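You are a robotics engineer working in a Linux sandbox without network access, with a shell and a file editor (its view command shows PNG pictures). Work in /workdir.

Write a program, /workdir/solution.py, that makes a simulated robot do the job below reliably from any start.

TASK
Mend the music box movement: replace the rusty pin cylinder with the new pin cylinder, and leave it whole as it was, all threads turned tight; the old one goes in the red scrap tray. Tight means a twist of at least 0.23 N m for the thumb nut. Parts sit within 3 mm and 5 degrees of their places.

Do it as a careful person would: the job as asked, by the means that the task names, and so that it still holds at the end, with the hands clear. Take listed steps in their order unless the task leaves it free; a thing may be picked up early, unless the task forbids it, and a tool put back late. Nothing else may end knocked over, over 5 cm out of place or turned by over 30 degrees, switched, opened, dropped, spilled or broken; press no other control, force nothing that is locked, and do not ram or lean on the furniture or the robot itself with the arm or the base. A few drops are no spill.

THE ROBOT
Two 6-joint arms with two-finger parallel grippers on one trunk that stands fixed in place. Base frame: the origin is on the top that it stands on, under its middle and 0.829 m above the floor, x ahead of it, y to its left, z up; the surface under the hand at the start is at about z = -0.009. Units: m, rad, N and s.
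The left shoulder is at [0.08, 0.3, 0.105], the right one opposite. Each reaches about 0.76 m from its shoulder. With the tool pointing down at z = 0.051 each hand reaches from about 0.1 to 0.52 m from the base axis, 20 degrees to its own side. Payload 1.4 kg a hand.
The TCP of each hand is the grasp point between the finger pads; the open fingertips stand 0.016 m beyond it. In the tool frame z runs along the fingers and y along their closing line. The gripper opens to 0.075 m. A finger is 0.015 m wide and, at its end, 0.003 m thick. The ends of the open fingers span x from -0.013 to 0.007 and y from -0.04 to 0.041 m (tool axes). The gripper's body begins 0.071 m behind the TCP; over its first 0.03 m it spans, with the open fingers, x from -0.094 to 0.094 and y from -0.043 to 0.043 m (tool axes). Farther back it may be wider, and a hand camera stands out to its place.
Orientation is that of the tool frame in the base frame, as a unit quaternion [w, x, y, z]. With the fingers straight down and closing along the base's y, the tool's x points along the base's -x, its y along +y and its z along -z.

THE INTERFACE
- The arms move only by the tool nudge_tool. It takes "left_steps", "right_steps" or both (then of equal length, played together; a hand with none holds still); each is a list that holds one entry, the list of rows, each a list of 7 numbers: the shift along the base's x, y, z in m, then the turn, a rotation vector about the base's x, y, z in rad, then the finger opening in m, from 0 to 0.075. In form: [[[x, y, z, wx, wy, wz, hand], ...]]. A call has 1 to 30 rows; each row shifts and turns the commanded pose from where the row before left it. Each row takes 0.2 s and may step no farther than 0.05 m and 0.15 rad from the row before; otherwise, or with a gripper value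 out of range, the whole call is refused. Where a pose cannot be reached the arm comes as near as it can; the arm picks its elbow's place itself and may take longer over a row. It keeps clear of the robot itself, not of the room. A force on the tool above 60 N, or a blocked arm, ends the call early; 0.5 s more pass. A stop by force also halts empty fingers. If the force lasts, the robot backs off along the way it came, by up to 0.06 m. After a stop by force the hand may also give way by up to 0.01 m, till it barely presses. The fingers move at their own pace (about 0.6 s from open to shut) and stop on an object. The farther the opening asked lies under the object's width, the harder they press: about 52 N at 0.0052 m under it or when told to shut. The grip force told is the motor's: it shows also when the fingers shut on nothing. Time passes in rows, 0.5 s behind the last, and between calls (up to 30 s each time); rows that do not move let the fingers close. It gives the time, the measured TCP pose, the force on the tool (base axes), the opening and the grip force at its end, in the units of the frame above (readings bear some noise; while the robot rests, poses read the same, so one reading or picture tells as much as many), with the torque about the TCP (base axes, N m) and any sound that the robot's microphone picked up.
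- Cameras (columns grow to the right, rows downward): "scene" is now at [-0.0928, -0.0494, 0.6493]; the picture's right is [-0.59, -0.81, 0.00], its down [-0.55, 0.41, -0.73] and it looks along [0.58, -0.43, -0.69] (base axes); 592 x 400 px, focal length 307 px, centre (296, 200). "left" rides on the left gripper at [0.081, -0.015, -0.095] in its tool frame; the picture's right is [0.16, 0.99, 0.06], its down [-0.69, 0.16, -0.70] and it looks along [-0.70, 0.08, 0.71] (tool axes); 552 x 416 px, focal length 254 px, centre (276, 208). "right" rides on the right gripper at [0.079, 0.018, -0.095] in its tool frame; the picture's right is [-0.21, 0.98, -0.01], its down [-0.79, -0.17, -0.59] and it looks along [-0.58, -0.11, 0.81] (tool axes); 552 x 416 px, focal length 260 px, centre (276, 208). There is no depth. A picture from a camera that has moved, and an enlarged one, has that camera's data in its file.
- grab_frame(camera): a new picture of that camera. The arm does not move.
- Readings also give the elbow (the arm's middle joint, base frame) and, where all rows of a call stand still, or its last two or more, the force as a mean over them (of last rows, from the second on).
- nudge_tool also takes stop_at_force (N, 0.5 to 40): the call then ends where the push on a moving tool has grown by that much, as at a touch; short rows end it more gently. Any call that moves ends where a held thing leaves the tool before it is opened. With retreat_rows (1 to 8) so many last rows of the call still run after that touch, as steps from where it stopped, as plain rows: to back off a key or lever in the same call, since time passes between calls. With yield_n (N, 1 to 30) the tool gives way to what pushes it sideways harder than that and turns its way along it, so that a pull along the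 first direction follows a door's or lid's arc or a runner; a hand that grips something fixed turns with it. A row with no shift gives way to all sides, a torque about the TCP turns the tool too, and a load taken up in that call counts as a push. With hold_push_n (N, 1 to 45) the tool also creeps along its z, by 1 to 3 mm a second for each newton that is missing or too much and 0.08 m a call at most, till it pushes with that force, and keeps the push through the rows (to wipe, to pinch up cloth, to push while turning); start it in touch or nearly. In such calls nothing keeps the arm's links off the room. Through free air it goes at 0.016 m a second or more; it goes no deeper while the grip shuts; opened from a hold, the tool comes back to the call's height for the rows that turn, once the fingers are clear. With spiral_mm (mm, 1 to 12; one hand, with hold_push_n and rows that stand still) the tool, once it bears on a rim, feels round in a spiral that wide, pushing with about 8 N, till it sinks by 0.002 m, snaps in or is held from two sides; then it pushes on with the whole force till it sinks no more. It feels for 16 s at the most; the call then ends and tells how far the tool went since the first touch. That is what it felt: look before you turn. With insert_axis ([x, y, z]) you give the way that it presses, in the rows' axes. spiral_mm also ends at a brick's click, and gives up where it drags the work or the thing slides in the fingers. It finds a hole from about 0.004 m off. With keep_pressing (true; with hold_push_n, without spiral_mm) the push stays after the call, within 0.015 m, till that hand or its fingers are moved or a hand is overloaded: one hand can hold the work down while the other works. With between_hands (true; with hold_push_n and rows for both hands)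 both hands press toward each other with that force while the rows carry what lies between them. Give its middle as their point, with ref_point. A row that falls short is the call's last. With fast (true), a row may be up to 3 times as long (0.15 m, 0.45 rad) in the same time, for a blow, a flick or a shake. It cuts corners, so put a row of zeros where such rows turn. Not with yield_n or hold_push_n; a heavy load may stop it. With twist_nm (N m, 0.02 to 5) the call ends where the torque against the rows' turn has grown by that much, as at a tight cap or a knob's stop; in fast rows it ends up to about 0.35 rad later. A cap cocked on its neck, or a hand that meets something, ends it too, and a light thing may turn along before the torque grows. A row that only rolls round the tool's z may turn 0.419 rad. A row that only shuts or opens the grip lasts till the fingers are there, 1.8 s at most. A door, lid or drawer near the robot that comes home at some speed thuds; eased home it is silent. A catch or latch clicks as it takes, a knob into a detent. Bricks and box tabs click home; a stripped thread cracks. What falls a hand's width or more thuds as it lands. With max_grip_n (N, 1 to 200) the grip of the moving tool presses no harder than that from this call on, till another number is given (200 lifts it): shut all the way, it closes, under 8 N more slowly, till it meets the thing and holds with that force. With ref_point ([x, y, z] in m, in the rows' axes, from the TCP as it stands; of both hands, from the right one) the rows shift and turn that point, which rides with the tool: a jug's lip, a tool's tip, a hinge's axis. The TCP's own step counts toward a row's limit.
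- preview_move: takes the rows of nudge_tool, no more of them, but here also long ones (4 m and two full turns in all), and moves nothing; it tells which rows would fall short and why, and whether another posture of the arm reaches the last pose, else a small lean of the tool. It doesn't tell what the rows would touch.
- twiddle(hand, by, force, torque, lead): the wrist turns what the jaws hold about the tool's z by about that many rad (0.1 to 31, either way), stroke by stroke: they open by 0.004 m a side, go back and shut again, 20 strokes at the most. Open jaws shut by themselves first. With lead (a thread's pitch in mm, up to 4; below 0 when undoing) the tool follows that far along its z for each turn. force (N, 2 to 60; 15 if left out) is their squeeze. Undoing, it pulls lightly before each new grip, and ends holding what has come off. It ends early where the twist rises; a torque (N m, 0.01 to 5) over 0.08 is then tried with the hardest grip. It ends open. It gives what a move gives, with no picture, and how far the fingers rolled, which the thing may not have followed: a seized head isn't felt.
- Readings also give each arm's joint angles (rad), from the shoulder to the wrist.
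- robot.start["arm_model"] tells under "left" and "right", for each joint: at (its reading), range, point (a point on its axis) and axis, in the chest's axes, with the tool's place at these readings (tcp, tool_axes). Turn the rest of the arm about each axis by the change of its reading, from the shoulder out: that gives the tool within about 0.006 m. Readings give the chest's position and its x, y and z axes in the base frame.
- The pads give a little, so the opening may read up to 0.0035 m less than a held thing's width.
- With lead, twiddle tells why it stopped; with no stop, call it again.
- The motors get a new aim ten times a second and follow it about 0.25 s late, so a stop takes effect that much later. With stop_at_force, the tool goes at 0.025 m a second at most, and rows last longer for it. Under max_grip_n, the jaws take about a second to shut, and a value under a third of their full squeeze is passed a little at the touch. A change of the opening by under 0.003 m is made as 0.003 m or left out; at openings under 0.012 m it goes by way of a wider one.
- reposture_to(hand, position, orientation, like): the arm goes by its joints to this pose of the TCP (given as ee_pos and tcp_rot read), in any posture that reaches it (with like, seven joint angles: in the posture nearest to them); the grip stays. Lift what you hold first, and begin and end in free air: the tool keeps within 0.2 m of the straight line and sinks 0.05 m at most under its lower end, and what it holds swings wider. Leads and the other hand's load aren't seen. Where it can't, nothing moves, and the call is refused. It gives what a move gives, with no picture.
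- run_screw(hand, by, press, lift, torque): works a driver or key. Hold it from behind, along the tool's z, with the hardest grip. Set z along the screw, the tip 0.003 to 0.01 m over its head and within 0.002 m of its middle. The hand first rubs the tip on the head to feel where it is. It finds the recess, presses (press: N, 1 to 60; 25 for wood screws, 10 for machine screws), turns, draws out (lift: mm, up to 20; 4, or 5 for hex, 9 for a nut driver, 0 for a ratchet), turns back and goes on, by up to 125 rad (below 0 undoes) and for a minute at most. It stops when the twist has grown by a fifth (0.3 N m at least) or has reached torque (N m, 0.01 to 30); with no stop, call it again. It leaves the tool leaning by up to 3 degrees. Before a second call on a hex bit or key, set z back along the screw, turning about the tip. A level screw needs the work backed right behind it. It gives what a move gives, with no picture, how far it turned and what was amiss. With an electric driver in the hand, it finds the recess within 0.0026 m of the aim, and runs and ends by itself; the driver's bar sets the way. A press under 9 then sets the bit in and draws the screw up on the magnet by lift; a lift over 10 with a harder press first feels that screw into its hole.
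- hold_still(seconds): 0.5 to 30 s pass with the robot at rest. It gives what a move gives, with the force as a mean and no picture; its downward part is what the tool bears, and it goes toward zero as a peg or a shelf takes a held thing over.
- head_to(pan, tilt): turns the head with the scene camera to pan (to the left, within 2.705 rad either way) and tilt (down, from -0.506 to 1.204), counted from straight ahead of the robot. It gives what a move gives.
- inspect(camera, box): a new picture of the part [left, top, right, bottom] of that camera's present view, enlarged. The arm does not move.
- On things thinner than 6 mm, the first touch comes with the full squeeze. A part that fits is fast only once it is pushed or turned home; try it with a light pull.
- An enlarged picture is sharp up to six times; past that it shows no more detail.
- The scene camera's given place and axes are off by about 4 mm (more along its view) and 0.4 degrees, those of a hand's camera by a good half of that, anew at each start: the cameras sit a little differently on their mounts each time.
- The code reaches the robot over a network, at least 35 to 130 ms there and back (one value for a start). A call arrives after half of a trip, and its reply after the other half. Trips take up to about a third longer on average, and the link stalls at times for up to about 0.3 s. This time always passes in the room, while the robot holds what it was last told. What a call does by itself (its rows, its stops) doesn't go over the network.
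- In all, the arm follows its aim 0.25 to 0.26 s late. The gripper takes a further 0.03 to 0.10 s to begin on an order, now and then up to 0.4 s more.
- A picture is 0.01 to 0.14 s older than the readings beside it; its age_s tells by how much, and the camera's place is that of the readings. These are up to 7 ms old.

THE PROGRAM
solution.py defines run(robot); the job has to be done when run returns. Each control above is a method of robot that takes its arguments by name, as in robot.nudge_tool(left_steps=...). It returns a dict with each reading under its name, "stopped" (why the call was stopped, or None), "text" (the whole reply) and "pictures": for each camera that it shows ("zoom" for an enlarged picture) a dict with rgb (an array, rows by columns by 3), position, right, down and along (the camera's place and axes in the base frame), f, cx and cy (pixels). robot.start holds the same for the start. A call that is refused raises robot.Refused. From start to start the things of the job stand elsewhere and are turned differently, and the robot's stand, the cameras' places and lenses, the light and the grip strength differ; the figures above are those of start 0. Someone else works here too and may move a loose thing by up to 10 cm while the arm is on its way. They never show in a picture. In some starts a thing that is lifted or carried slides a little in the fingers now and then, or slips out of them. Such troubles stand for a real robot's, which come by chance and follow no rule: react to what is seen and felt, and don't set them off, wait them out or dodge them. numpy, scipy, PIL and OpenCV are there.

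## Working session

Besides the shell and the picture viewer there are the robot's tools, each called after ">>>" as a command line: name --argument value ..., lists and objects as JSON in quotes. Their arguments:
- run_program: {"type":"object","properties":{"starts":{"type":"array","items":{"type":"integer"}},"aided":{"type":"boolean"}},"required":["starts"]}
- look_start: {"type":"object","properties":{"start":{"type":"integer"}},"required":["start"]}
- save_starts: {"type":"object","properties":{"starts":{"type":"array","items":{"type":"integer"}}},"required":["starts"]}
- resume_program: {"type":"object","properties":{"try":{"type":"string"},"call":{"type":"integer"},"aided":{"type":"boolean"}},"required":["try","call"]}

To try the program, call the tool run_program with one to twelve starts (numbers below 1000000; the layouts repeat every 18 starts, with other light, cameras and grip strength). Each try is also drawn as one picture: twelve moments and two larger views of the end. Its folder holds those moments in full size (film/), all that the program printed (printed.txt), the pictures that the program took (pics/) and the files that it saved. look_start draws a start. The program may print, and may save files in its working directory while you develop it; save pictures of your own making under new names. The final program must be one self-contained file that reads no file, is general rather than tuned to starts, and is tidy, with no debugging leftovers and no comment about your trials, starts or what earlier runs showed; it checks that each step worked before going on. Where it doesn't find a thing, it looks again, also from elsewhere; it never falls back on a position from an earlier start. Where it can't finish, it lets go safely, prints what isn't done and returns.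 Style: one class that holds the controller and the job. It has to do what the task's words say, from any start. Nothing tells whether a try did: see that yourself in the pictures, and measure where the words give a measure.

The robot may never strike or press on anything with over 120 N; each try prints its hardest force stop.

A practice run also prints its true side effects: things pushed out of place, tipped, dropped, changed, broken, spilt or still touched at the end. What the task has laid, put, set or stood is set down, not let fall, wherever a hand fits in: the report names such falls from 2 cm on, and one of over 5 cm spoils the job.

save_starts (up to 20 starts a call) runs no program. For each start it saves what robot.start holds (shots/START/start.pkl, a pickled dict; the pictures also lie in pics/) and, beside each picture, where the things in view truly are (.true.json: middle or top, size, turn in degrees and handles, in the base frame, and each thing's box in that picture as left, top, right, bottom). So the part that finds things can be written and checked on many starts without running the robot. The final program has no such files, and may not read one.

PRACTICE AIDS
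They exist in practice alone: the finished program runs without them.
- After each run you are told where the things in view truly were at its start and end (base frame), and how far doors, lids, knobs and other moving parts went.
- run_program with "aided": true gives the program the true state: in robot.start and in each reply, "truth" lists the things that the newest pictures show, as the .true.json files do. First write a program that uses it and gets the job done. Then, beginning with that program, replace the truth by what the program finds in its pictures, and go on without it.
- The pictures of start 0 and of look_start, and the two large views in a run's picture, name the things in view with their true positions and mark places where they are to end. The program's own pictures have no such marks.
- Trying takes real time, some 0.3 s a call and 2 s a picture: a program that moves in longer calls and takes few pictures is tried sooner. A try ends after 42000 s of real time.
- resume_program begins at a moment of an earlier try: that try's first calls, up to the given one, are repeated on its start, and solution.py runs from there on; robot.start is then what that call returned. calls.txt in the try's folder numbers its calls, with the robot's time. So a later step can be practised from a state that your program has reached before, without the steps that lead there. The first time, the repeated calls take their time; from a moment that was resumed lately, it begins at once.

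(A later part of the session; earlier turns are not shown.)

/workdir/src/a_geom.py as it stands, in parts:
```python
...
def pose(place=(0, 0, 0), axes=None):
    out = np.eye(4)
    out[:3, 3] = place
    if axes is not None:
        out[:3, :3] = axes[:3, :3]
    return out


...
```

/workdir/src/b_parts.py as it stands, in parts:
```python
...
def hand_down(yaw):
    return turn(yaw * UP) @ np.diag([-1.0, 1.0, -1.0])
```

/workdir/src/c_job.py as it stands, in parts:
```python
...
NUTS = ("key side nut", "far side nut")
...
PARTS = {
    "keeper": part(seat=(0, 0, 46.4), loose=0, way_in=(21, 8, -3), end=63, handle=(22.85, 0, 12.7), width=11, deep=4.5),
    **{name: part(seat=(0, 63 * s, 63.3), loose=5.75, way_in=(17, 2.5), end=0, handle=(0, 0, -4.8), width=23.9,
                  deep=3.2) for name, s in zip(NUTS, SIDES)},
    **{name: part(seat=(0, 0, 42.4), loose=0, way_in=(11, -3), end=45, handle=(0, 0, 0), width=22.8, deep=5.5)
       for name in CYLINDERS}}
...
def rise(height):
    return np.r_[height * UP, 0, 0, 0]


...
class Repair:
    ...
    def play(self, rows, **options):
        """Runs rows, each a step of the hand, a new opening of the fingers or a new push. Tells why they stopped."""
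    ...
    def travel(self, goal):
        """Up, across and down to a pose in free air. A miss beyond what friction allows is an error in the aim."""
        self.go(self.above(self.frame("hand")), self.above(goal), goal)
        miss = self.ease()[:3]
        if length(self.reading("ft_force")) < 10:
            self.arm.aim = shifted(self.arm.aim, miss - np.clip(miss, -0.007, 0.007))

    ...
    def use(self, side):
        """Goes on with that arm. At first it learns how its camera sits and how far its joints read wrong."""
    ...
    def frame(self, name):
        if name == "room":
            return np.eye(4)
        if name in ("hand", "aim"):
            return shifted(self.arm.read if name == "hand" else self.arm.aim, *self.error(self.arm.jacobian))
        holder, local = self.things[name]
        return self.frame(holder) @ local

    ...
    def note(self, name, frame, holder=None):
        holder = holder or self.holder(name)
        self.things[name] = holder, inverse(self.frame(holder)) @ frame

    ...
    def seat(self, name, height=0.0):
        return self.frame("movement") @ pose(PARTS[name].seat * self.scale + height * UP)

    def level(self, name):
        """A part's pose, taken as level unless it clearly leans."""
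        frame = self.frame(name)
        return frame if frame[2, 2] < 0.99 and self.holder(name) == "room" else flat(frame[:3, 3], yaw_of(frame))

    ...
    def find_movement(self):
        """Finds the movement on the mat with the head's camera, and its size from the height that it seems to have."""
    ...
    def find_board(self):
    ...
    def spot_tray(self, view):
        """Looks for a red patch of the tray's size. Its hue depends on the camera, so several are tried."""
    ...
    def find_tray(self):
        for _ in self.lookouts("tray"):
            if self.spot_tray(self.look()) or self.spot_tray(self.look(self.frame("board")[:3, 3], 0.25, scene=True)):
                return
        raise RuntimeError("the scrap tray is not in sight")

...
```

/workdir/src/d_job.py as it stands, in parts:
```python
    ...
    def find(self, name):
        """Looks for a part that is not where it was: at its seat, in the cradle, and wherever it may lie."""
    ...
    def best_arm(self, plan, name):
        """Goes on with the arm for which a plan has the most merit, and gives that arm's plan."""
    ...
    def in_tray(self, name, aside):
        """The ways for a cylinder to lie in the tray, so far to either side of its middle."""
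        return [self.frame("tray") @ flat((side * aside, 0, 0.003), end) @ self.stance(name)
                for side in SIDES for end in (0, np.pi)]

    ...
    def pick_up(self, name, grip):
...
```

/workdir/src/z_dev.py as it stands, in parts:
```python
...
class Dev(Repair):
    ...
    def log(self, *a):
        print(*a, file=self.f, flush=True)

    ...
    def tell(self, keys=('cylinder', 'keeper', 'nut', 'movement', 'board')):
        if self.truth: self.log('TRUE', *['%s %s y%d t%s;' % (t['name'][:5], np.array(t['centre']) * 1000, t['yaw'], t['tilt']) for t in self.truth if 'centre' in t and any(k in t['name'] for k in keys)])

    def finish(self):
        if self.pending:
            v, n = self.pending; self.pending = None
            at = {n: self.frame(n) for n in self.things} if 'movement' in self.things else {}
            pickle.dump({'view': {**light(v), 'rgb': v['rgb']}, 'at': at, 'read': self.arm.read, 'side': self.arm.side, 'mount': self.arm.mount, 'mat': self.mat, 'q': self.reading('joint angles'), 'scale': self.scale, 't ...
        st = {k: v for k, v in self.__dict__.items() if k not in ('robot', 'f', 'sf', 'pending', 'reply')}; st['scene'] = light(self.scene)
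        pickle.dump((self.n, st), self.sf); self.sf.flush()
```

View /workdir/pics/a.png

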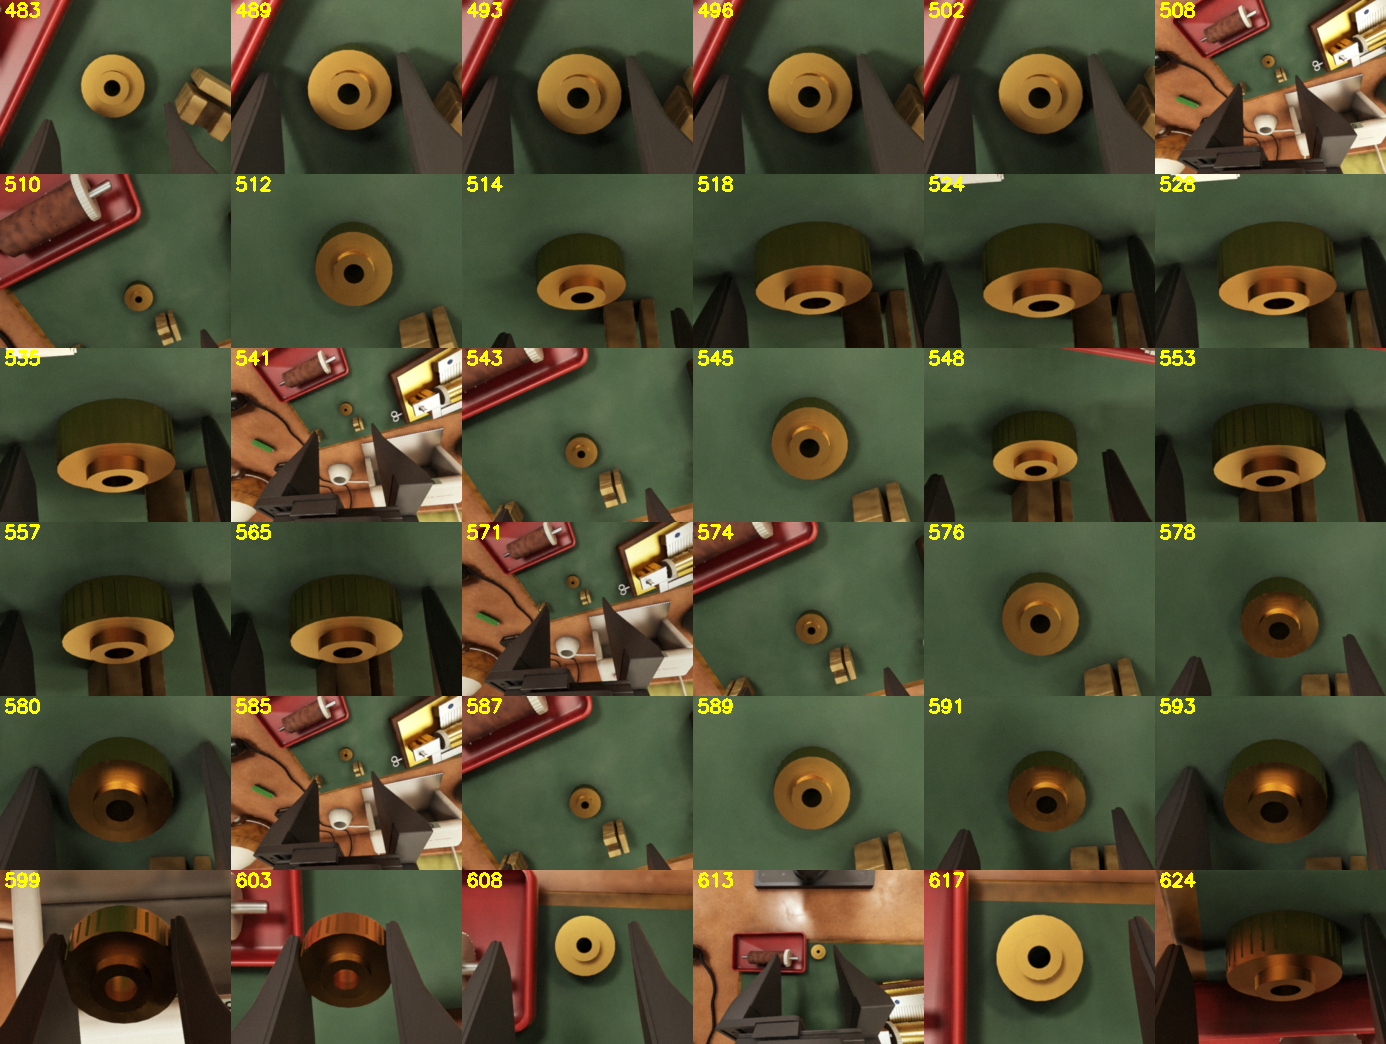

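```bash
cd /workdir && cat src/b_parts.py && cat src/z_dev.py && cat exp_full.py
```

```text
# ---------------------------------------------------------------- the parts, in mm at their nominal size
# The movement's axes: origin on its underside midway between the studs, x away from the comb, y away from the key.

SIDES = (-1, 1)
MOVEMENT = [
    rounded_box(-55.35, 44.9, -81.2, 81.2, 0.4, 18.9, 3.35), box(-47.5, 39.9, -73.9, 73.9, 21.1, 21.2),  # base
    box(-41.9, -29.15, -27.1, 31, 21.2, 33.7), box(-29.15, -9.5, -27.1, 31, 32.5, 33.7),  # comb
    *[post(-35.25, y, 2.75, 33.7, 34.3) for y in (-15.3, 19)], post(27.3, -26, 11, 21.2, 34),  # screws, spring drum
    *[solid for s in SIDES for solid in (
        post(0, 63 * s, 6.65, 21.2, 46.2),  # pillar and stud
        prism(*[circle(0, 63 * s, r, z) for r, z in ((2.85, 46.2), (2.85, 60.8), (1.95, 62.35))]),
        box(-8.35, 26.6, 40.4 * s, 49.6 * s, 21.2, 39.6), box(-8.3, 8.3, 51.35 * s, 55.2 * s, 21.2, 45.9),  # bearing
        box(-8.35, -3.45, 40.4 * s, 49.6 * s, 39.6, 45.9), box(3.45, 26.6, 40.4 * s, 49.6 * s, 39.6, 45.9))]]
KEEPER = [
    box(17.15, 28.5, -39.3, 39.3, 0, 4.2), post(22.85, 0, 5.5, 4.2, 19.2),
    *[solid for s in SIDES for solid in (
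        box(-10.45, 10.45, 39.3 * s, 72.45 * s, 0, 4.2), box(10.45, 28.5, 39.3 * s, 50.4 * s, 0, 4.2),
        post(0, 63 * s, 3.7, 3, 4.21))]]
CYLINDER = [roller(0, 0, 11.4, -30.45, 33.3), roller(0, 0, 13.5, -35.5, -30.45), roller(0, 0, 2.8, -50, 50)]
NUT = [post(0, 0, 11.95, -9.55, 0), post(0, 0, 6.5, -12.5, -9.55), post(0, 0, 3.1, -12.51, 0.01)]
BOARD = [
    box(-100, 100, -190.5, 190.5, -7.5, -0.5), box(-93.6, 93.6, -184.2, 184.2, -0.1, 0),  # plank, green mat
    *[solid for s in SIDES for solid in (  # the new cylinder's cradle
        box(39.5, 56.6, -119.4 + 39.2 * s, -119.4 + 48.6 * s, 0, 19.3),
        box(39.5, 44.7, -119.4 + 39.2 * s, -119.4 + 48.6 * s, 19.3, 26.3),
        box(51.4, 56.6, -119.4 + 39.2 * s, -119.4 + 48.6 * s, 19.3, 26.3),
        box(39.5, 56.6, -119.4 + 51.1 * s, -119.4 + 55.2 * s, 0, 26.4))]]
KEY = [box(5, 43, -110, -81, 0, 24)]
AROUND = [box(135, 400, -400, 400, 0, 100), *[box(-120, 135, 250 * s, 400 * s, 0, 50) for s in SIDES]]  # other things
CAMERA = [box(5, 100, -43, 43, -125, -71)]
TIPS = np.array([-1.5, 0, 16]) * MM  # the middle of the fingertips in the tool's axes
WRIST = np.array([-46, 0, -165]) * MM  # where the wrist's axes meet


def part(**measures):
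    return SimpleNamespace(**{name: np.multiply(value, MM) for name, value in measures.items()})


def fingers(opening, ends_only=False):
    """The fingers, and the gripper's body, in the tool's axes."""
    half, solids = opening / 2 / MM, []
    for s in SIDES:
        rings = [oblong(x0, x1, s * (half + y0), s * (half + y1), z) for x0, x1, y0, y1, z in (
            (-6.8, 4.8, 0, 3, 16), (-30.3, 5.4, 0.7, 7.5, -11.2), (-46.6, 5.4, 2, 15.3, -30), (-55, 6, 2, 32, -71))]
        tip, middle, root = (prism(a, b) for a, b in zip(rings, rings[1:]))
        solids += [{**tip, "edges": tip["edges"][np.r_[0:4, 8:12]]}, {**middle, "edges": middle["edges"][8:]}]
        solids += [] if ends_only else [root]
    return solids + ([] if ends_only else [box(-80, 5, -50, 50, -110, -68)])


def hand_down(yaw):
    return turn(yaw * UP) @ np.diag([-1.0, 1.0, -1.0])


# ================================================================ development harness
import pickle, time, sys, traceback, copy
np.set_printoptions(precision=1, suppress=True, linewidth=200)


def light(v):
    return {k: x for k, x in v.items() if k not in ('tones', 'maps', 'rgb')}


class Spy:
    def __init__(self, robot, job):
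        self._r, self._j, self.start, self.Refused = robot, job, robot.start, robot.Refused

    def __getattr__(self, name):
        def call(**kw):
            j = self._j
            j.finish()
            j.n += 1
            try:
                r = getattr(self._r, name)(**kw)
            except Exception as e:
                j.log('  #%d REFUSED' % j.n, name, e); raise
            new = r.get('truth') or []; j.truth = [t for t in j.truth or [] if t['name'] not in {u['name'] for u in new}] + new
            if name == 'grab_frame': j.pending = (make_view(r['pictures'][kw['camera']]), j.n)
            h = j.arm.side
            if h + '_ee_pos' in r:
                kw = dict(kw); kw.pop('fast', 0)
                if h + '_steps' in kw:
                    a = np.array(kw.pop(h + '_steps')[0]); s = a[:, :6].sum(0)
                    kw[h[0]] = '%s %s n%d op%.0f' % (np.round(s[:3] * 1000, 1), np.round(np.degrees(s[3:]), 1), len(a), a[-1, 6] * 1000)
                extra = [l for l in r['text'].split('\n') if not l.startswith(('left_', 'right_', 'chest', 'head', 'time', 'stopped in', 'right joints', 'left joints'))]
                w, x, y, z = r[h + '_tcp_rot']; R = Rotation.from_quat([x, y, z, w]).as_matrix() @ hand_down(0).T
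                j.log('  #%d' % j.n, name.replace('nudge_tool', ''), *['%s=%s' % (k[:5], round(v, 2) if isinstance(v, float) else v) for k, v in kw.items()], '-> t%d' % r['time'], np.array(r[h + '_ee_pos']) * 1000,
                      np.round(Rotation.from_matrix(R).as_euler('zyx', degrees=True)[::-1], 1), 'F', np.round(r[h + '_ft_force']).astype(int), 'Mz', r[h + '_moment'][2], 'op %.1f' % (r[h + '_opening'] * 1000), int(r[h + '_grip_force']),
                      (r['stopped'] or '').replace('; the commanded pose is now the measured one', '; RESET'), extra or '')
            return r
        return call


class Dev(Repair):
    done, until, blocked, twists = 0, None, [], {}

    def mark(self, step, name):
        self.tell(('cylinder', 'keeper', 'nut')); self.log('=====', self.done, step.__name__, name, 'after call', self.n)

    def __init__(self, robot, resume=None):
        self.f, self.sf, self.n, self.pending, self.truth = open('log.txt', 'w'), open('states.pkl', 'wb'), 0, None, robot.start.get('truth')
        if resume:
            self.robot = Spy(robot, self)
            with open('../%s/states.pkl' % resume[0], 'rb') as f:
                while True:
                    n, st = pickle.load(f)
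                    if n == resume[1]: break
            self.__dict__.update(st)
            self.take(self.robot.hold_still(seconds=0.5))
        else:
            super().__init__(Spy(robot, self))
            for a in self.arms.values(): a.lens = light(a.lens)

    def log(self, *a):
        print(*a, file=self.f, flush=True)

    def look(self, *a, **k):
        v = super().look(*a, **k); self.pending = (v, self.n); print('#%d' % self.n, end=' ', file=self.f); return v

    def true(self, name):
        return sorted([t for t in self.truth if t['name'] == name and 'centre' in t], key=lambda t: t['centre'][1])

    def tell(self, keys=('cylinder', 'keeper', 'nut', 'movement', 'board')):
        if self.truth: self.log('TRUE', *['%s %s y%d t%s;' % (t['name'][:5], np.array(t['centre']) * 1000, t['yaw'], t['tilt']) for t in self.truth if 'centre' in t and any(k in t['name'] for k in keys)])

    def finish(self):
        if self.pending:
            v, n = self.pending; self.pending = None
            at = {n: self.frame(n) for n in self.things} if 'movement' in self.things else {}
            pickle.dump({'view': {**light(v), 'rgb': v['rgb']}, 'at': at, 'read': self.arm.read, 'side': self.arm.side, 'mount': self.arm.mount, 'mat': self.mat, 'q': self.reading('joint angles'), 'scale': self.scale, 'tool': self.frame('hand'), 'opening': self.reading('opening'), 'truth': self.truth, 'tray': self.tray}, open('v%03d.pkl' % n, 'wb'))
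        st = {k: v for k, v in self.__dict__.items() if k not in ('robot', 'f', 'sf', 'pending', 'reply')}; st['scene'] = light(self.scene)
        pickle.dump((self.n, st), self.sf); self.sf.flush()
def run(robot):
    j=Dev(robot)
    try:
        j.work(); j.tell()
        if j.done==10:
            name=NUTS[1]; a,b=j.sweep(name); h=max(a,(a+b)/2-.3); j.reach(name,j.nut_grip(name,h)); j.bear_down(name,h,20); M=[]
            for _ in range(10): j.play(j.rolls(0.025)); M.append(j.reading('moment')[2])
            j.log('LOOSEN',M); j.let_up(name); j.travel(j.arm.home)
    finally: j.finish()
```

```bash
cd /workdir && grep -lE "ends .* tilt (1[2-8][0-9]|[6-9][0-9]|1[01][0-9]) own 0\.[5-9]" runs/*/log.txt | tr '\n' ' '; echo; ls exp_*.py | tr '\n' ' '; echo; cat runs/064_start155/printed.txt; ls runs/064_start155/pics | grep png | sed 's/_zoom.png//' | tr '\n' ' '; cat runs/064_start155/pics/100_zoom.json 2>/dev/null | head -30; cat lg lgs
```

```text
runs/036_start39/log.txt runs/048_start83/log.txt runs/049_start74/log.txt runs/050_start70/log.txt runs/050_start81/log.txt runs/050_start82/log.txt runs/050_start87/log.txt runs/054_start93/log.txt 
exp_drop.py exp_full.py exp_keeper.py 
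Trying again: the new cylinder is not where it was.
The rusty cylinder is in the tray, the new one and the keeper are in place, and the nuts are tight: 0.41 and 0.42 N m.
000_left.png 000_right.png 000_scene.png 003_scene.png 004 005 008_scene.png 009 011 013 016 020 026 032 038 043 049 054 060 066 071 076 081 086 091 096 097 100 101 103 109 111 117 119 125 127 132 137 141 146 151 156 160 165 170 174 179 183 189 190 192 193 195 200 202 207 209 212 214 215 218 222 224 227 230 233 235 237 243 245 246 249 251 252 254 256 258 259 261 266 270 274 278 280 281 285 286 291 292 294 295 298 300 302 305 307 308 311 312 314 315 318 319 321 322 324 325 327 328 331 334 337 340 342 343 346 347 349 350 352 353 356 357 360 364 369 373 377 382 386 390 395 401 402 405 415 416 419 427 428 430 439 440 442 452 454 457 460 462 463 466 467 469 470 472 473 475 476 478 479 482 483 485 486 489 493 497 502 506 510 514 519 523 529 530 532 540 541 543 552 553 555 564 565 567 576 577 579 588 591 592 594 {"position": [0.182, -0.0745, 0.2104], "right": [0.2427, 0.9698, 0.0264], "down": [0.6935, -0.1925, 0.6943], "along": [0.6784, -0.1502, -0.7192], "f": 1225.1, "cx": 291.0, "cy": 421.0, "age_s": 0.026}#!/bin/bash
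# lg run [sed range]
f=$(ls -d /workdir/runs/$1 2>/dev/null || ls -d /workdir/runs/$1* | head -1)
tr -s ' ' < $f/log.txt | tr -d ',' | sed 's/\[ /[/g; s/ \]/]/g; s/-0\.\([] ]\)/0\1/g; s/\.\([] ]\)/\1/g' | sed -n "${2:-1,\$}p"
#!/bin/bash
# short log: lgs run from to (call numbers)
/workdir/lg $1 | awk -v a=$2 -v b=$3 'match($0,/^ ?#[0-9]+/){n=substr($0,RSTART,RLENGTH); gsub(/[ #]/,"",n); n+=0} n>=a && n<=b' | grep -vE "File|~~|raise|self\.|^$|TROUB|return|^settle|^merits" | sed 's/ -> t[0-9]*/ ->/; s/max_g=/g/; s/stopped in row//; s/(right hand): //; s/the torque grew by the amount asked/TWIST/; s/twist=0.15/tw/; s/ \[0 0 0\] S/ S/' | cut -c1-${4:-170}
```

View /workdir/runs/064_start155/film.png

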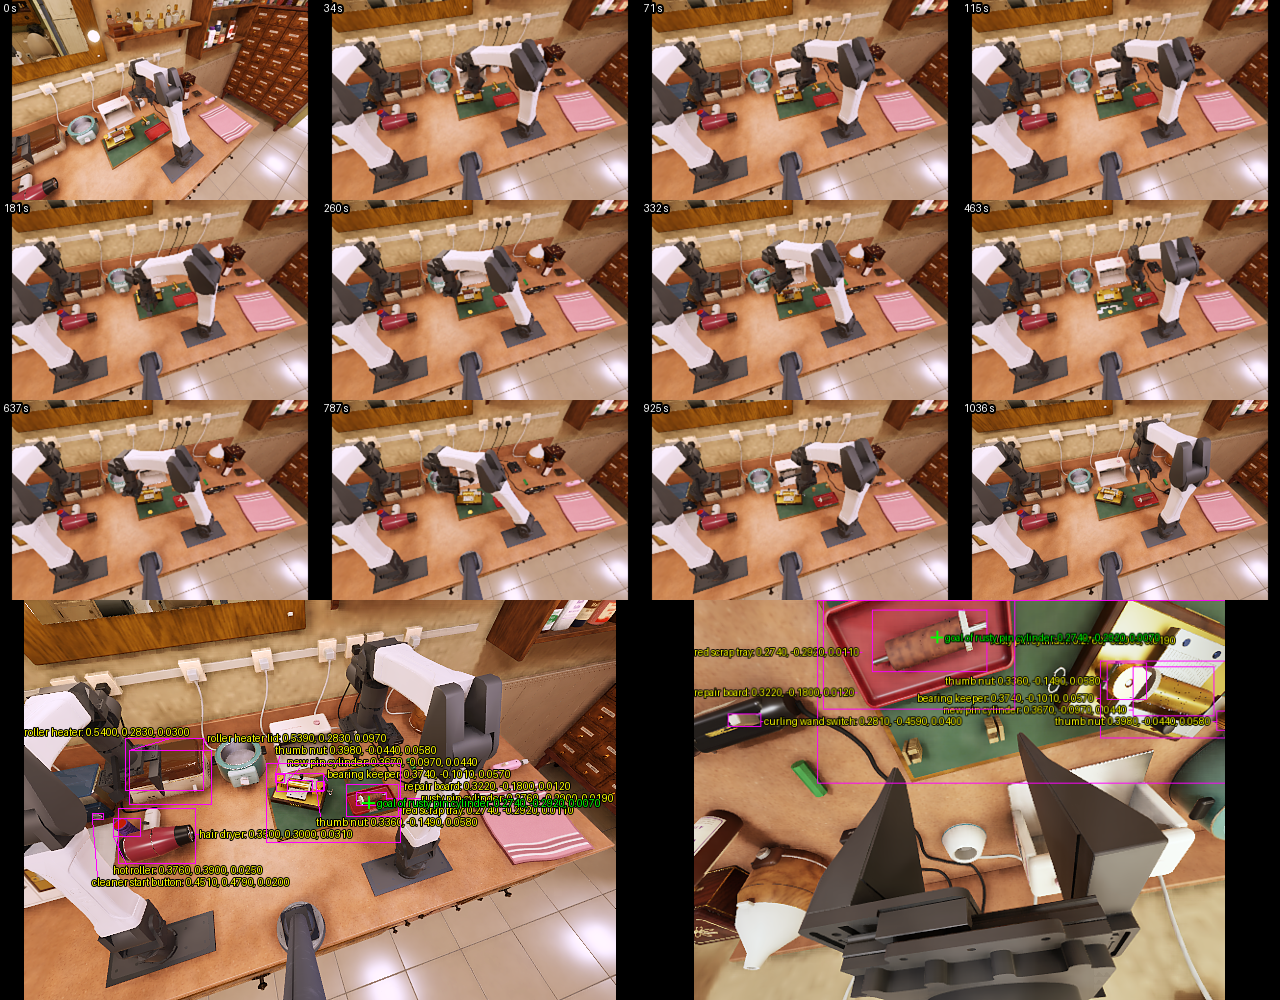

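```bash
cd /workdir && for r in 036_start39 048_start83 049_start74 050_start70 050_start81 050_start82 050_start87 054_start93; do echo "== $r"; ./lg $r | grep -E "^(#[0-9]+ )?(ends .* own 0\.[5-9]|parking|=====|LookupError|RuntimeError)" | sed -E 's/ends \[.*\)\] /ends /' | cut -c1-70 | tr '\n' ';' | cut -c1-1100; echo; done; cat exp_drop.py; grep -n "def clearance" -A16 src/a_geom.py; grep -n "def skin" -A14 src/a_geom.py; grep -n "def open_box" -A8 src/a_geom.py
```

```text
== 036_start39
===== 0 take_off key side nut after call 13;parking keeper [-72 80] gap 16.6 0 lean 0 yaw 4;parking key side nut [-44 -10] gap 11.4 0 lean 0 yaw 4;LookupError: test drop;#82 ends [0.74 0.61] [276.1 -175.9 3.7] tilt 179 own 0.62;parking keeper [-68 80] gap 14.1 0 lean 0 yaw 4;parking key side nut [-68 70] gap 14.0 0 lean -138 yaw -175;parking keeper [-68 80] gap 15.4 0 lean 0 yaw 3;parking key side nut [-72 70] gap 14.5 0 lean -138 yaw -176;LookupError: the key side nut is not where it was;#119 ends [0.51 0.54] [254.5 -97 17.1] tilt 89 own 0.54;LookupError: the key side nut is not where it was;#158 ends [0.55 0.57] [261.6 -101.6 17.9] tilt 89 own 0.57;parking keeper [-56 70] gap 14.7 0 lean 0 yaw 3;parking key side nut [-64 70] gap 14.9 0 lean 69 yaw 3;parking keeper [-56 80] gap 14.7 3 lean 0 yaw 3;parking key side nut [-64 90] gap 15.4 3 lean 69 yaw 3;LookupError: the key side nut is not where it was;#200 ends [0.82 0.48] [280 -79.6 17.1] tilt 0 own 0.83;parking keeper [-52 70] gap 14.0 0 lean 0 yaw 3;parking key side nut [-68 80] gap 13.9 0 lean 0 yaw 3;parking keeper [-64 80] gap 

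== 048_start83
===== 0 take_off key side nut after call 13;parking keeper [-60 100] gap 14.0 0 lean 0 yaw -5;parking key side nut [-72 0] gap 14.2 0 lean 0 yaw -5;parking keeper [-64 100] gap 14.2 2 lean 0 yaw 0;parking key side nut [-72 0] gap 13.5 2 lean 0 yaw 0;===== 0 take_off far side nut after call 88;parking keeper [-64 110] gap 14.8 0 lean 0 yaw -4;parking far side nut [-72 110] gap 13.1 0 lean 0 yaw 0;parking keeper [-64 100] gap 14.0 1 lean 0 yaw -4;parking far side nut [-72 100] gap 13.1 1 lean 0 yaw 0;===== 0 take_off keeper after call 163;parking keeper [-60 110] gap 13.0 0 lean 0 yaw -5;LookupError: test drop;#179 ends [0.76 0.44] [277.3 -78.4 3.9] tilt 1 own 0.76;parking keeper [-60 110] gap 11.7 0 lean 0 yaw -5;parking keeper [-60 100] gap 12.1 2 lean 0 yaw -5;===== 0 put_in keeper after call 197;LookupError: test drop;#246 ends [0.73 0.35] [262.2 -67.8 3.7] tilt 1 own 0.75;===== 0 take_off keeper after call 271;parking keeper [-56 110] gap 12.5 0 lean 0 yaw -5;LookupError: test drop;#300 ends [0.76 0.43] [380.1 -90.4 63] tilt 26 own 0.77;LookupError: the keeper is not where it was;

== 049_start74
#185 ends [312.2 -185.2 33.9] tilt 156 own 0.81;===== 0 put_in keeper after call 185;parking keeper [-76 110] gap 14.9 0 lean -106 yaw -86;parking keeper [-76 110] gap 14.3 0 lean -98 yaw -83;LookupError: the keeper is not where it was;#218 ends [263.6 -169.5 4.1] tilt 0 own 0.75;

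== 050_start70
===== 0 lay_aside key side nut after call 13;parking keeper [-60 100] gap 14.3 0 lean 0 yaw 5;parking key side nut [8 -20] gap 13.0 0 lean 0 yaw 11;parking keeper [-64 100] gap 16.5 0 lean 0 yaw 5;parking key side nut [-48 0] gap 14.3 0 lean 0 yaw 10;===== 0 lay_aside far side nut after call 90;parking keeper [-64 110] gap 15.9 0 lean 0 yaw 10;parking far side nut [-72 110] gap 13.1 0 lean 1 yaw 6;parking keeper [-56 100] gap 14.0 1 lean 0 yaw 6;parking far side nut [-72 110] gap 14.1 1 lean 1 yaw 11;===== 0 lay_aside keeper after call 200;parking keeper [-56 100] gap 14.1 0 lean 10 yaw 11;LookupError: test drop;#219 ends [284.3 -26.3 3.4] tilt 1 own 0.80;===== 0 put_in keeper after call 219;LookupError: test drop;#244 ends [345.3 -16.4 32.8] tilt 156 own 0.84;parking keeper [-36 -10] gap 5.0 0 lean 108 yaw -78;parking keeper [-36 -10] gap 5.0 2 lean 108 yaw -78;LookupError: the keeper is not where it was;#273 ends [317.5 -123 2.1] tilt 0 own 0.80;===== 0 lay_aside keeper after call 297;parking keeper [-56 110] gap 14.4 0 lean 9 yaw 5;LookupError: test drop;parking keeper [-56 110] g

== 050_start81
===== 0 lay_aside key side nut after call 15;parking keeper [-68 80] gap 15.5 0 lean 0 yaw 4;parking key side nut [-44 -20] gap 12.0 0 lean 0 yaw 4;parking keeper [-68 80] gap 16.4 0 lean 0 yaw 4;parking key side nut [-40 -10] gap 11.9 0 lean 0 yaw 4;===== 0 lay_aside far side nut after call 86;parking keeper [-64 100] gap 14.4 0 lean 0 yaw 3;parking far side nut [-72 100] gap 13.2 0 lean 0 yaw 3;parking keeper [-68 90] gap 16.3 0 lean 0 yaw 3;parking far side nut [-76 90] gap 11.6 0 lean 1 yaw 3;===== 0 lay_aside keeper after call 156;parking keeper [-64 90] gap 11.0 0 lean 0 yaw 3;LookupError: test drop;#179 ends [299.6 -169.7 28.6] tilt 31 own 0.73;parking keeper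 [-64 90] gap 11.7 0 lean 0 yaw 3;parking keeper [-64 90] gap 11.9 0 lean 0 yaw 3;===== 0 put_in keeper after call 197;LookupError: test drop;#213 ends [247.6 -167.5 4.4] tilt 0 own 0.77;===== 0 lay_aside keeper after call 241;parking keeper [-60 90] gap 12.0 0 lean 0 yaw 3;LookupError: test drop;#258 ends [245.1 -165.3 4.2] tilt 0 own 0.77;===== 0 put_in keeper after call 258;LookupError: test drop;#283 ends [321.3 -172 3

== 050_start82
===== 0 lay_aside key side nut after call 13;parking keeper [-64 70] gap 14.8 0 lean 0 yaw 12;parking key side nut [-76 70] gap 16.3 0 lean 0 yaw 12;parking keeper [-68 70] gap 15.7 0 lean 0 yaw 12;parking key side nut [-76 70] gap 13.5 0 lean 0 yaw 7;===== 0 lay_aside far side nut after call 90;parking keeper [-64 60] gap 13.3 0 lean 0 yaw 13;parking far side nut [-52 170] gap 14.2 0 lean 0 yaw 7;parking keeper [-68 90] gap 12.9 0 lean 0 yaw 13;parking far side nut [-36 -10] gap 11.0 0 lean 1 yaw 7;===== 0 lay_aside keeper after call 160;parking keeper [-68 80] gap 12.6 0 lean 0 yaw 7;LookupError: test drop;#181 ends [299.3 -150.6 12.1] tilt 35 own 0.71;parking keeper [-68 80] gap 12.6 0 lean 0 yaw 7;parking keeper [-64 90] gap 12.8 0 lean 0 yaw 7;===== 0 put_in keeper after call 200;LookupError: test drop;#223 ends [352.8 -148.7 35.4] tilt 154 own 0.83;parking keeper [-28 100] gap 4.7 0 lean 100 yaw -166;parking keeper [-76 90] gap 6.0 8 lean 100 yaw -172;LookupError: the keeper is not where it was;#251 ends [266.2 -129.7 4.1] tilt 0 own 0.71;===== 0 lay_aside keeper after call 293

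== 050_start87
===== 0 lay_aside key side nut after call 13;parking keeper [-84 60] gap 15.7 0 lean 0 yaw 13;parking key side nut [-64 170] gap 13.2 0 lean 0 yaw 11;parking keeper [-84 60] gap 15.7 0 lean 0 yaw 13;parking key side nut [-68 170] gap 13.2 0 lean 0 yaw 11;===== 0 lay_aside far side nut after call 86;LookupError: the far side nut is not where it was;#184 ends [390.1 -107.8 32.7] tilt 115 own 0.52;

== 054_start93
===== 0 lay_aside key side nut after call 13;parking keeper [-72 80] gap 16.5 0 lean 0 yaw 3;parking key side nut [-44 -10] gap 11.0 0 lean 0 yaw 3;parking keeper [-72 80] gap 15.1 0 lean 0 yaw 3;parking key side nut [-44 -10] gap 10.3 0 lean 0 yaw 3;===== 1 lay_aside far side nut after call 88;parking keeper [-72 90] gap 14.8 0 lean 0 yaw 3;parking far side nut [-80 100] gap 10.5 0 lean 0 yaw 3;LookupError: the far side nut slipped out of the fingers;#168 ends [322.6 -42.2 26.2] tilt 179 own 0.50;#170 ends [322.7 -42.3 26.2] tilt 179 own 0.50;parking keeper [-72 90] gap 14.9 0 lean 0 yaw 3;parking far side nut [-76 100] gap 9.5 0 lean 140 yaw -176;parking keeper [-68 90] gap 16.2 0 lean 0 yaw 3;parking far side nut [-76 90] gap 13.1 0 lean 140 yaw -176;===== 2 lay_aside keeper after call 201;parking keeper [-64 90] gap 14.3 0 lean 0 yaw 3;parking keeper [-68 90] gap 14.2 0 lean 0 yaw 3;===== 3 scrap rusty cylinder after call 222;===== 4 put_in new cylinder after call 241;#244 ends [389.9 -293.3 25.5] tilt 1 own 0.72;===== 5 put_in keeper after call 273;===== 6 screw_on far side nut 

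class Dropper(Dev):
    armed=False
    def travel(self, goal):
        if self.armed and self.held() and length(goal[:2,3]-self.frame('hand')[:2,3])>.03:
            self.armed=False; name=self.held()[0]
            rows=self.way(self.above(self.frame('hand')),self.above(goal)); k=self.rng.integers(len(rows)//3,len(rows))+1
            local=self.things[name][1]; self.note(name,self.frame(name),'room'); self.arm.opening=0
            steps=[[*map(float,r),0.0 if i<k-1 else float(PARTS[name].width*self.scale+.003)] for i,r in enumerate(rows[:k+2])]
            self.take(self.robot.nudge_tool(**{self.arm.side+'_steps':[steps]},fast=True)); self.arm.aim=self.arm.read
            self.note(name,self.frame('hand')@local); self.log('DROP',name,self.n,carry(inverse(self.frame('movement')),self.frame(name)[:3,3])*1000)
            raise LookupError('test drop')
        super().travel(goal)
    def find(self,name):
        key={'keeper':'keeper','rusty cylinder':'rusty','new cylinder':'new pin'}.get(name,'nut')
        try: super().find(name)
        finally:
            f=self.frame(name); self.log('FOUND',name,self.n,f[:3,3]*1000,'tilt %d'%np.degrees(np.arccos(f[2,2]))); self.tell((key,))
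    def again(self,name):
        self.fetch(name)
        if self.armed: self.travel(self.above(self.hand_for(name,self.seat(name)@pose((-.03,0,0)))))
        self.park(name)
def run(robot):
    j=Dropper(robot); j.rng=np.random.default_rng(int(abs(robot.start['right_ee_pos'][0])*1e5+abs(robot.start['left_ee_pos'][2])*1e7))
    import io,contextlib
    try:
        j.survey()
        for step,name in [(j.lay_aside,NUTS[0]),(j.lay_aside,NUTS[1]),(j.lay_aside,'keeper'),(j.scrap,CYLINDERS[0]),(j.put_in,CYLINDERS[1]),(j.put_in,'keeper'),(j.again,NUTS[0]),(j.again,NUTS[1])]:
            try:
                j.mark(step,name); j.armed=True
                with contextlib.redirect_stdout(io.StringIO()): j.carry_out(step,name)
            except RuntimeError as e:
                j.log('SKIP',name,e); print('SKIP',name,e); j.armed=False; j.withdraw()
        j.tell()
    finally: j.finish()
166:def clearance(points, bodies):
167-    """How near each set of points comes to the bodies, whose solids count as boxes."""
168-    gap = np.full(points.shape[:-2], 1.0)
169-    for shape, frame in bodies:
170-        local = carry(inverse(frame), points)
171-        for solid in shape:
172-            outside = np.maximum(solid["corners"].min(0) - local, local - solid["corners"].max(0))
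173-            gap = np.minimum(gap, (length(np.maximum(outside, 0)) + np.minimum(outside.max(-1), 0)).min(-1))
174-    return gap
175-
176-
177-def hidden(points, eye, bodies):
178-    """Which points lie behind any of the bodies, each a (shape, pose), as seen from the eye."""
179-    out = np.zeros(len(points), bool)
180-    for shape, frame in bodies:
181-        back = inverse(frame)
182-        start = carry(back, points)
159:def skin(shape, spacing=0.005):
160-    """Points spread along the edges of a shape."""
161-    ends = np.concatenate([solid["edges"][:, :2] for solid in shape])
162-    points = np.concatenate([np.linspace(a, b, 2 + int(length(b - a) / spacing)) for a, b in ends])
163-    return points[np.unique(np.round(points / (0.6 * spacing)), axis=0, return_index=True)[1]]
164-
165-
166-def clearance(points, bodies):
167-    """How near each set of points comes to the bodies, whose solids count as boxes."""
168-    gap = np.full(points.shape[:-2], 1.0)
169-    for shape, frame in bodies:
170-        local = carry(inverse(frame), points)
171-        for solid in shape:
172-            outside = np.maximum(solid["corners"].min(0) - local, local - solid["corners"].max(0))
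173-            gap = np.minimum(gap, (length(np.maximum(outside, 0)) + np.minimum(outside.max(-1), 0)).min(-1))
104:def open_box(x, y, height, wall):
105-    """A floor and four walls that reach x and y from the origin."""
106-    return [box(-x, x, -y, y, 0, wall), *[box(s * x, s * (x - wall), -y, y, 0, height) for s in (-1, 1)],
107-            *[box(-x, x, s * y, s * (y - wall), 0, height) for s in (-1, 1)]]
108-
109-
110-def rounded_box(x0, x1, y0, y1, z0, z1, radius):
111-    quarter = np.linspace(0, np.pi / 2, 4)
112-    angles = np.concatenate([quarter + k * np.pi / 2 for k in (2, 3, 0, 1)])
```

```bash
cd /workdir && cat mk.sh && cat > exp_162.py <<'E'
def setup(robot):
    j=Dev(robot); j.arm.opening=0.07
    j.play([rise(0.04)],fast=True)
    for a in j.arms.values(): a.home=pose((0.315,0.295 if a.side=='left' else -0.295,0.145),hand_down(0))
    j.travel(j.arm.home)
    for name in ("keeper","new cylinder",NUTS[1]): j.things[name]="movement",pose(PARTS[name].seat)
    j.scale*=j.find_movement()
    for name in ("keeper","new cylinder",NUTS[1]): j.note(name,j.seat(name))
    j.spot_tray(j.find_board()); j.use("right"); j.find_tray()
    j.note("rusty cylinder",j.in_tray("rusty cylinder",0)[0],"room"); j.find("rusty cylinder")
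    j.note(NUTS[0],j.frame("board")@pose((-0.05,0,0.012)),"room"); j.find(NUTS[0])
    j.log('SETUP DONE',j.n); j.tell()
    return j
def run(robot):
    j=setup(robot)
    try:
        for k in range(3):
            try:
                if k: j.find(NUTS[0])
                g=j.best_arm(j.plan_grip,NUTS[0]); G=j.level(NUTS[0])@g; j.log('GRIP',G[:3,2]*100,G[:3,0]*100)
                j.pick_up(NUTS[0],g); break
            except LookupError as e: j.log('LookupError',e); j.tell()
    finally: j.finish()
E
cp exp_162.py exp.py && ./mk.sh
```

```text
#!/bin/bash
cd /workdir; cat src/a_geom.py src/b_parts.py src/c_job.py src/d_job.py src/z_dev.py exp.py > solution.py; python3 -m py_compile solution.py; date
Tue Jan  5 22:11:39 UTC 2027
```

>>> resume_program --try "064_start162" --call 398 --aided true

```text
start 162: the program crashed; ended at 766 s after 0 calls; force stops 0; side effects: the hand isn't clear of music new; picture: runs/065_start162/film.png
truly, at the start (base frame, m): new pin cylinder middle [0.328, -0.382, 0.022], turned -93.0 degrees; bearing keeper middle [0.32, -0.17, 0.056], turned -82.0 degrees; thumb nut middle [0.302, -0.108, 0.058], turned 149.0 degrees; thumb nut middle [0.32, -0.234, 0.057], turned -82.0 degrees; rusty pin cylinder middle [0.311, -0.171, 0.042], turned -82.0 degrees; hair dryer switch middle [0.348, 0.252, 0.038], turned to -0.0 degrees (shut 0.0, open 50.0); hot roller middle [0.358, 0.309, 0.021], turned 87.0 degrees; nail lamp button middle [0.514, -0.295, 0.1], slid to -0.0 (shut 0.0, open 0.003); hair dryer middle [0.329, 0.22, 0.026], turned -93.0 degrees; cleaner start button middle [0.437, 0.395, 0.016], slid to -0.0 (shut 0.0, open 0.003); nail lamp middle [0.497, -0.239, 0.043], turned -93.0 degrees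; roller heater lid middle [0.517, 0.196, 0.092], turned to -0.0 degrees (shut 0.0, open 95.0); repair board middle [0.286, -0.258, 0.008], turned -93.0 degrees; music box movement middle [0.305, -0.172, 0.03], turned -82.0 degrees; ultrasonic cleaner lid middle [0.511, 0.441, 0.09], turned to -0.0 degrees (shut 0.0, open 100.0); roller heater middle [0.518, 0.196, 0.026], turned -93.0 degrees
truly, at the end (base frame, m): new pin cylinder middle [0.31, -0.171, 0.042], turned -82.0 degrees; bearing keeper middle [0.318, -0.17, 0.056], turned -81.0 degrees; thumb nut middle [0.3, -0.108, 0.057], turned -63.0 degrees; thumb nut middle [0.306, -0.286, 0.005], turned 121.0 degrees; rusty pin cylinder middle [0.233, -0.374, 0.015], turned 88.0 degrees; music box movement middle [0.304, -0.172, 0.03], turned -82.0 degrees; hair dryer switch middle [0.348, 0.252, 0.038], turned to -0.0 degrees (shut 0.0, open 50.0); hot roller middle [0.358, 0.309, 0.021], turned 87.0 degrees; wax heat dial middle [0.409, -0.024, 0.031], turned to 0.0 degrees (shut 0.0, open 140.0); hair dryer middle [0.329, 0.22, 0.026], turned -93.0 degrees; cleaner start button middle [0.437, 0.395, 0.016], slid to -0.0 (shut 0.0, open 0.003); roller heater lid middle [0.517, 0.196, 0.092], turned to -0.0 degrees (shut 0.0, open 95.0); repair board middle [0.285, -0.259, 0.008], turned -93.0 degrees; ultrasonic cleaner lid middle [0.511, 0.441, 0.09], turned to -0.0 degrees (shut 0.0, open 100.0); roller heater middle [0.518, 0.196, 0.026], turned -93.0 degrees; hair dryer cord middle [0.573, 0.339, 0.046]
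truly, parts that move: hair dryer switch turns from 0 (shut) to 50 (open) degrees: -0 at the start, -0 to -0 on the way, -0 at the end; nail lamp button slides from 0 (shut) to 3 (open) mm: -0 at the start, -0 to -0 on the way, -0 at the end; cleaner start button slides from 0 (shut) to 3 (open) mm: -0 at the start, -0 to -0 on the way, -0 at the end; roller heater lid turns from 0 (shut) to 95 (open) degrees: -0 at the start, -0 to -0 on the way, -0 at the end; ultrasonic cleaner lid turns from 0 (shut) to 100 (open) degrees: -0 at the start, -0 to -0 on the way, -0 at the end; wax heat dial turns from 0 (shut) to 140 (open) degrees: 0 at the start, 0 to 0 on the way, 0 at the end; roller heater switch turns from 0 (shut) to 50 (open) degrees: -0 at the start, -0 to -0 on the way, -0 at the end
Traceback (most recent call last):
  File "solution.py", line 1790, in run
    j=setup(robot)
  File "solution.py", line 1777, in setup
    j=Dev(robot); j.arm.opening=0.07
  File "solution.py", line 1754, in __init__
    super().__init__(Spy(robot, self))
    ~~~~~~~~~~~~~~~~^^^^^^^^^^^^^^^^^^
  File "solution.py", line 572, in __init__
    lens=make_view(robot.start["pictures"][side]), opening=0.06, ready=False)
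                   ~~~~~~~~~~~~~~~~~~~~~~~^^^^^^
KeyError: 'right'
```

```bash
cd /workdir && python3 - <<'E'
s=open('exp_162.py').read()
s=s.replace("    j=Dev(robot); j.arm","""    pics={c:robot.grab_frame(camera=c)['pictures'][c] for c in ('left','right','scene')}
    model=robot.start.get('arm_model'); robot.start.update(robot.hold_still(seconds=0.5)); robot.start['pictures']=pics
    print('model',bool(model), model and model['right']['at'])
    j=Dev(robot); j.n=4; j.arm""")
open('exp_162.py','w').write(s)
E
cp exp_162.py exp.py && ./mk.sh
```

```text
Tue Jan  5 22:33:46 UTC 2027
```

>>> resume_program --try "064_start162" --call 398 --aided true

```text
start 162: the program ran to its end; ended at 901 s after 79 calls; force stops 0; side effects: music nut1 is still touched; picture: runs/066_start162/film.png
truly, at the start (base frame, m): new pin cylinder middle [0.328, -0.382, 0.022], turned -93.0 degrees; bearing keeper middle [0.32, -0.17, 0.056], turned -82.0 degrees; thumb nut middle [0.302, -0.108, 0.058], turned 149.0 degrees; thumb nut middle [0.32, -0.234, 0.057], turned -82.0 degrees; rusty pin cylinder middle [0.311, -0.171, 0.042], turned -82.0 degrees; hair dryer switch middle [0.348, 0.252, 0.038], turned to -0.0 degrees (shut 0.0, open 50.0); hot roller middle [0.358, 0.309, 0.021], turned 87.0 degrees; nail lamp button middle [0.514, -0.295, 0.1], slid to -0.0 (shut 0.0, open 0.003); hair dryer middle [0.329, 0.22, 0.026], turned -93.0 degrees; cleaner start button middle [0.437, 0.395, 0.016], slid to -0.0 (shut 0.0, open 0.003); nail lamp middle [0.497, -0.239, 0.043], turned -93.0 degrees; roller heater lid middle [0.517, 0.196, 0.092], turned to -0.0 degrees (shut 0.0, open 95.0); repair board middle [0.286, -0.258, 0.008], turned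 -93.0 degrees; music box movement middle [0.305, -0.172, 0.03], turned -82.0 degrees; ultrasonic cleaner lid middle [0.511, 0.441, 0.09], turned to -0.0 degrees (shut 0.0, open 100.0); roller heater middle [0.518, 0.196, 0.026], turned -93.0 degrees
truly, at the end (base frame, m): new pin cylinder middle [0.308, -0.164, 0.042], turned -83.0 degrees; bearing keeper middle [0.317, -0.163, 0.056], turned -83.0 degrees; thumb nut middle [0.3, -0.101, 0.057], turned -64.0 degrees; thumb nut middle [0.305, -0.285, 0.011], turned 121.0 degrees; rusty pin cylinder middle [0.233, -0.373, 0.015], turned 88.0 degrees; red scrap tray top [0.231, -0.374, 0.002], turned -93.0 degrees; repair board middle [0.285, -0.262, 0.008], turned -93.0 degrees; hair dryer switch middle [0.348, 0.252, 0.038], turned to -0.0 degrees (shut 0.0, open 50.0); hot roller middle [0.358, 0.309, 0.021], turned 87.0 degrees; red scrap tray middle [0.231, -0.374, 0.006], turned -93.0 degrees; music box movement middle [0.302, -0.165, 0.03], turned -83.0 degrees; hair dryer middle [0.329, 0.22, 0.026], turned -93.0 degrees; cleaner start button middle [0.437, 0.395, 0.016], slid to -0.0 (shut 0.0, open 0.003); roller heater lid middle [0.517, 0.196, 0.092], turned to -0.0 degrees (shut 0.0, open 95.0); ultrasonic cleaner lid middle [0.511, 0.441, 0.09], turned to -0.0 degrees (shut 0.0, open 100.0); roller heater middle [0.518, 0.196, 0.026], turned -93.0 degrees
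truly, parts that move: hair dryer switch turns from 0 (shut) to 50 (open) degrees: -0 at the start, -0 to -0 on the way, -0 at the end; nail lamp button slides from 0 (shut) to 3 (open) mm: -0 at the start, -0 to -0 on the way, -0 at the end; cleaner start button slides from 0 (shut) to 3 (open) mm: -0 at the start, -0 to -0 on the way, -0 at the end; roller heater lid turns from 0 (shut) to 95 (open) degrees: -0 at the start, -0 to -0 on the way, -0 at the end; ultrasonic cleaner lid turns from 0 (shut) to 100 (open) degrees: -0 at the start, -0 to -0 on the way, -0 at the end; wax heat dial turns from 0 (shut) to 140 (open) degrees: 0 at the start, 0 to 0 on the way, 0 at the end; curling wand switch turns from 0 (shut) to 50 (open) degrees: -0 at the start, -0 to -0 on the way, -0 at the end
model True [0.00908, 0.44576, 0.0, 1.28701, 1.42942, 1.5619, 0.0096]
```

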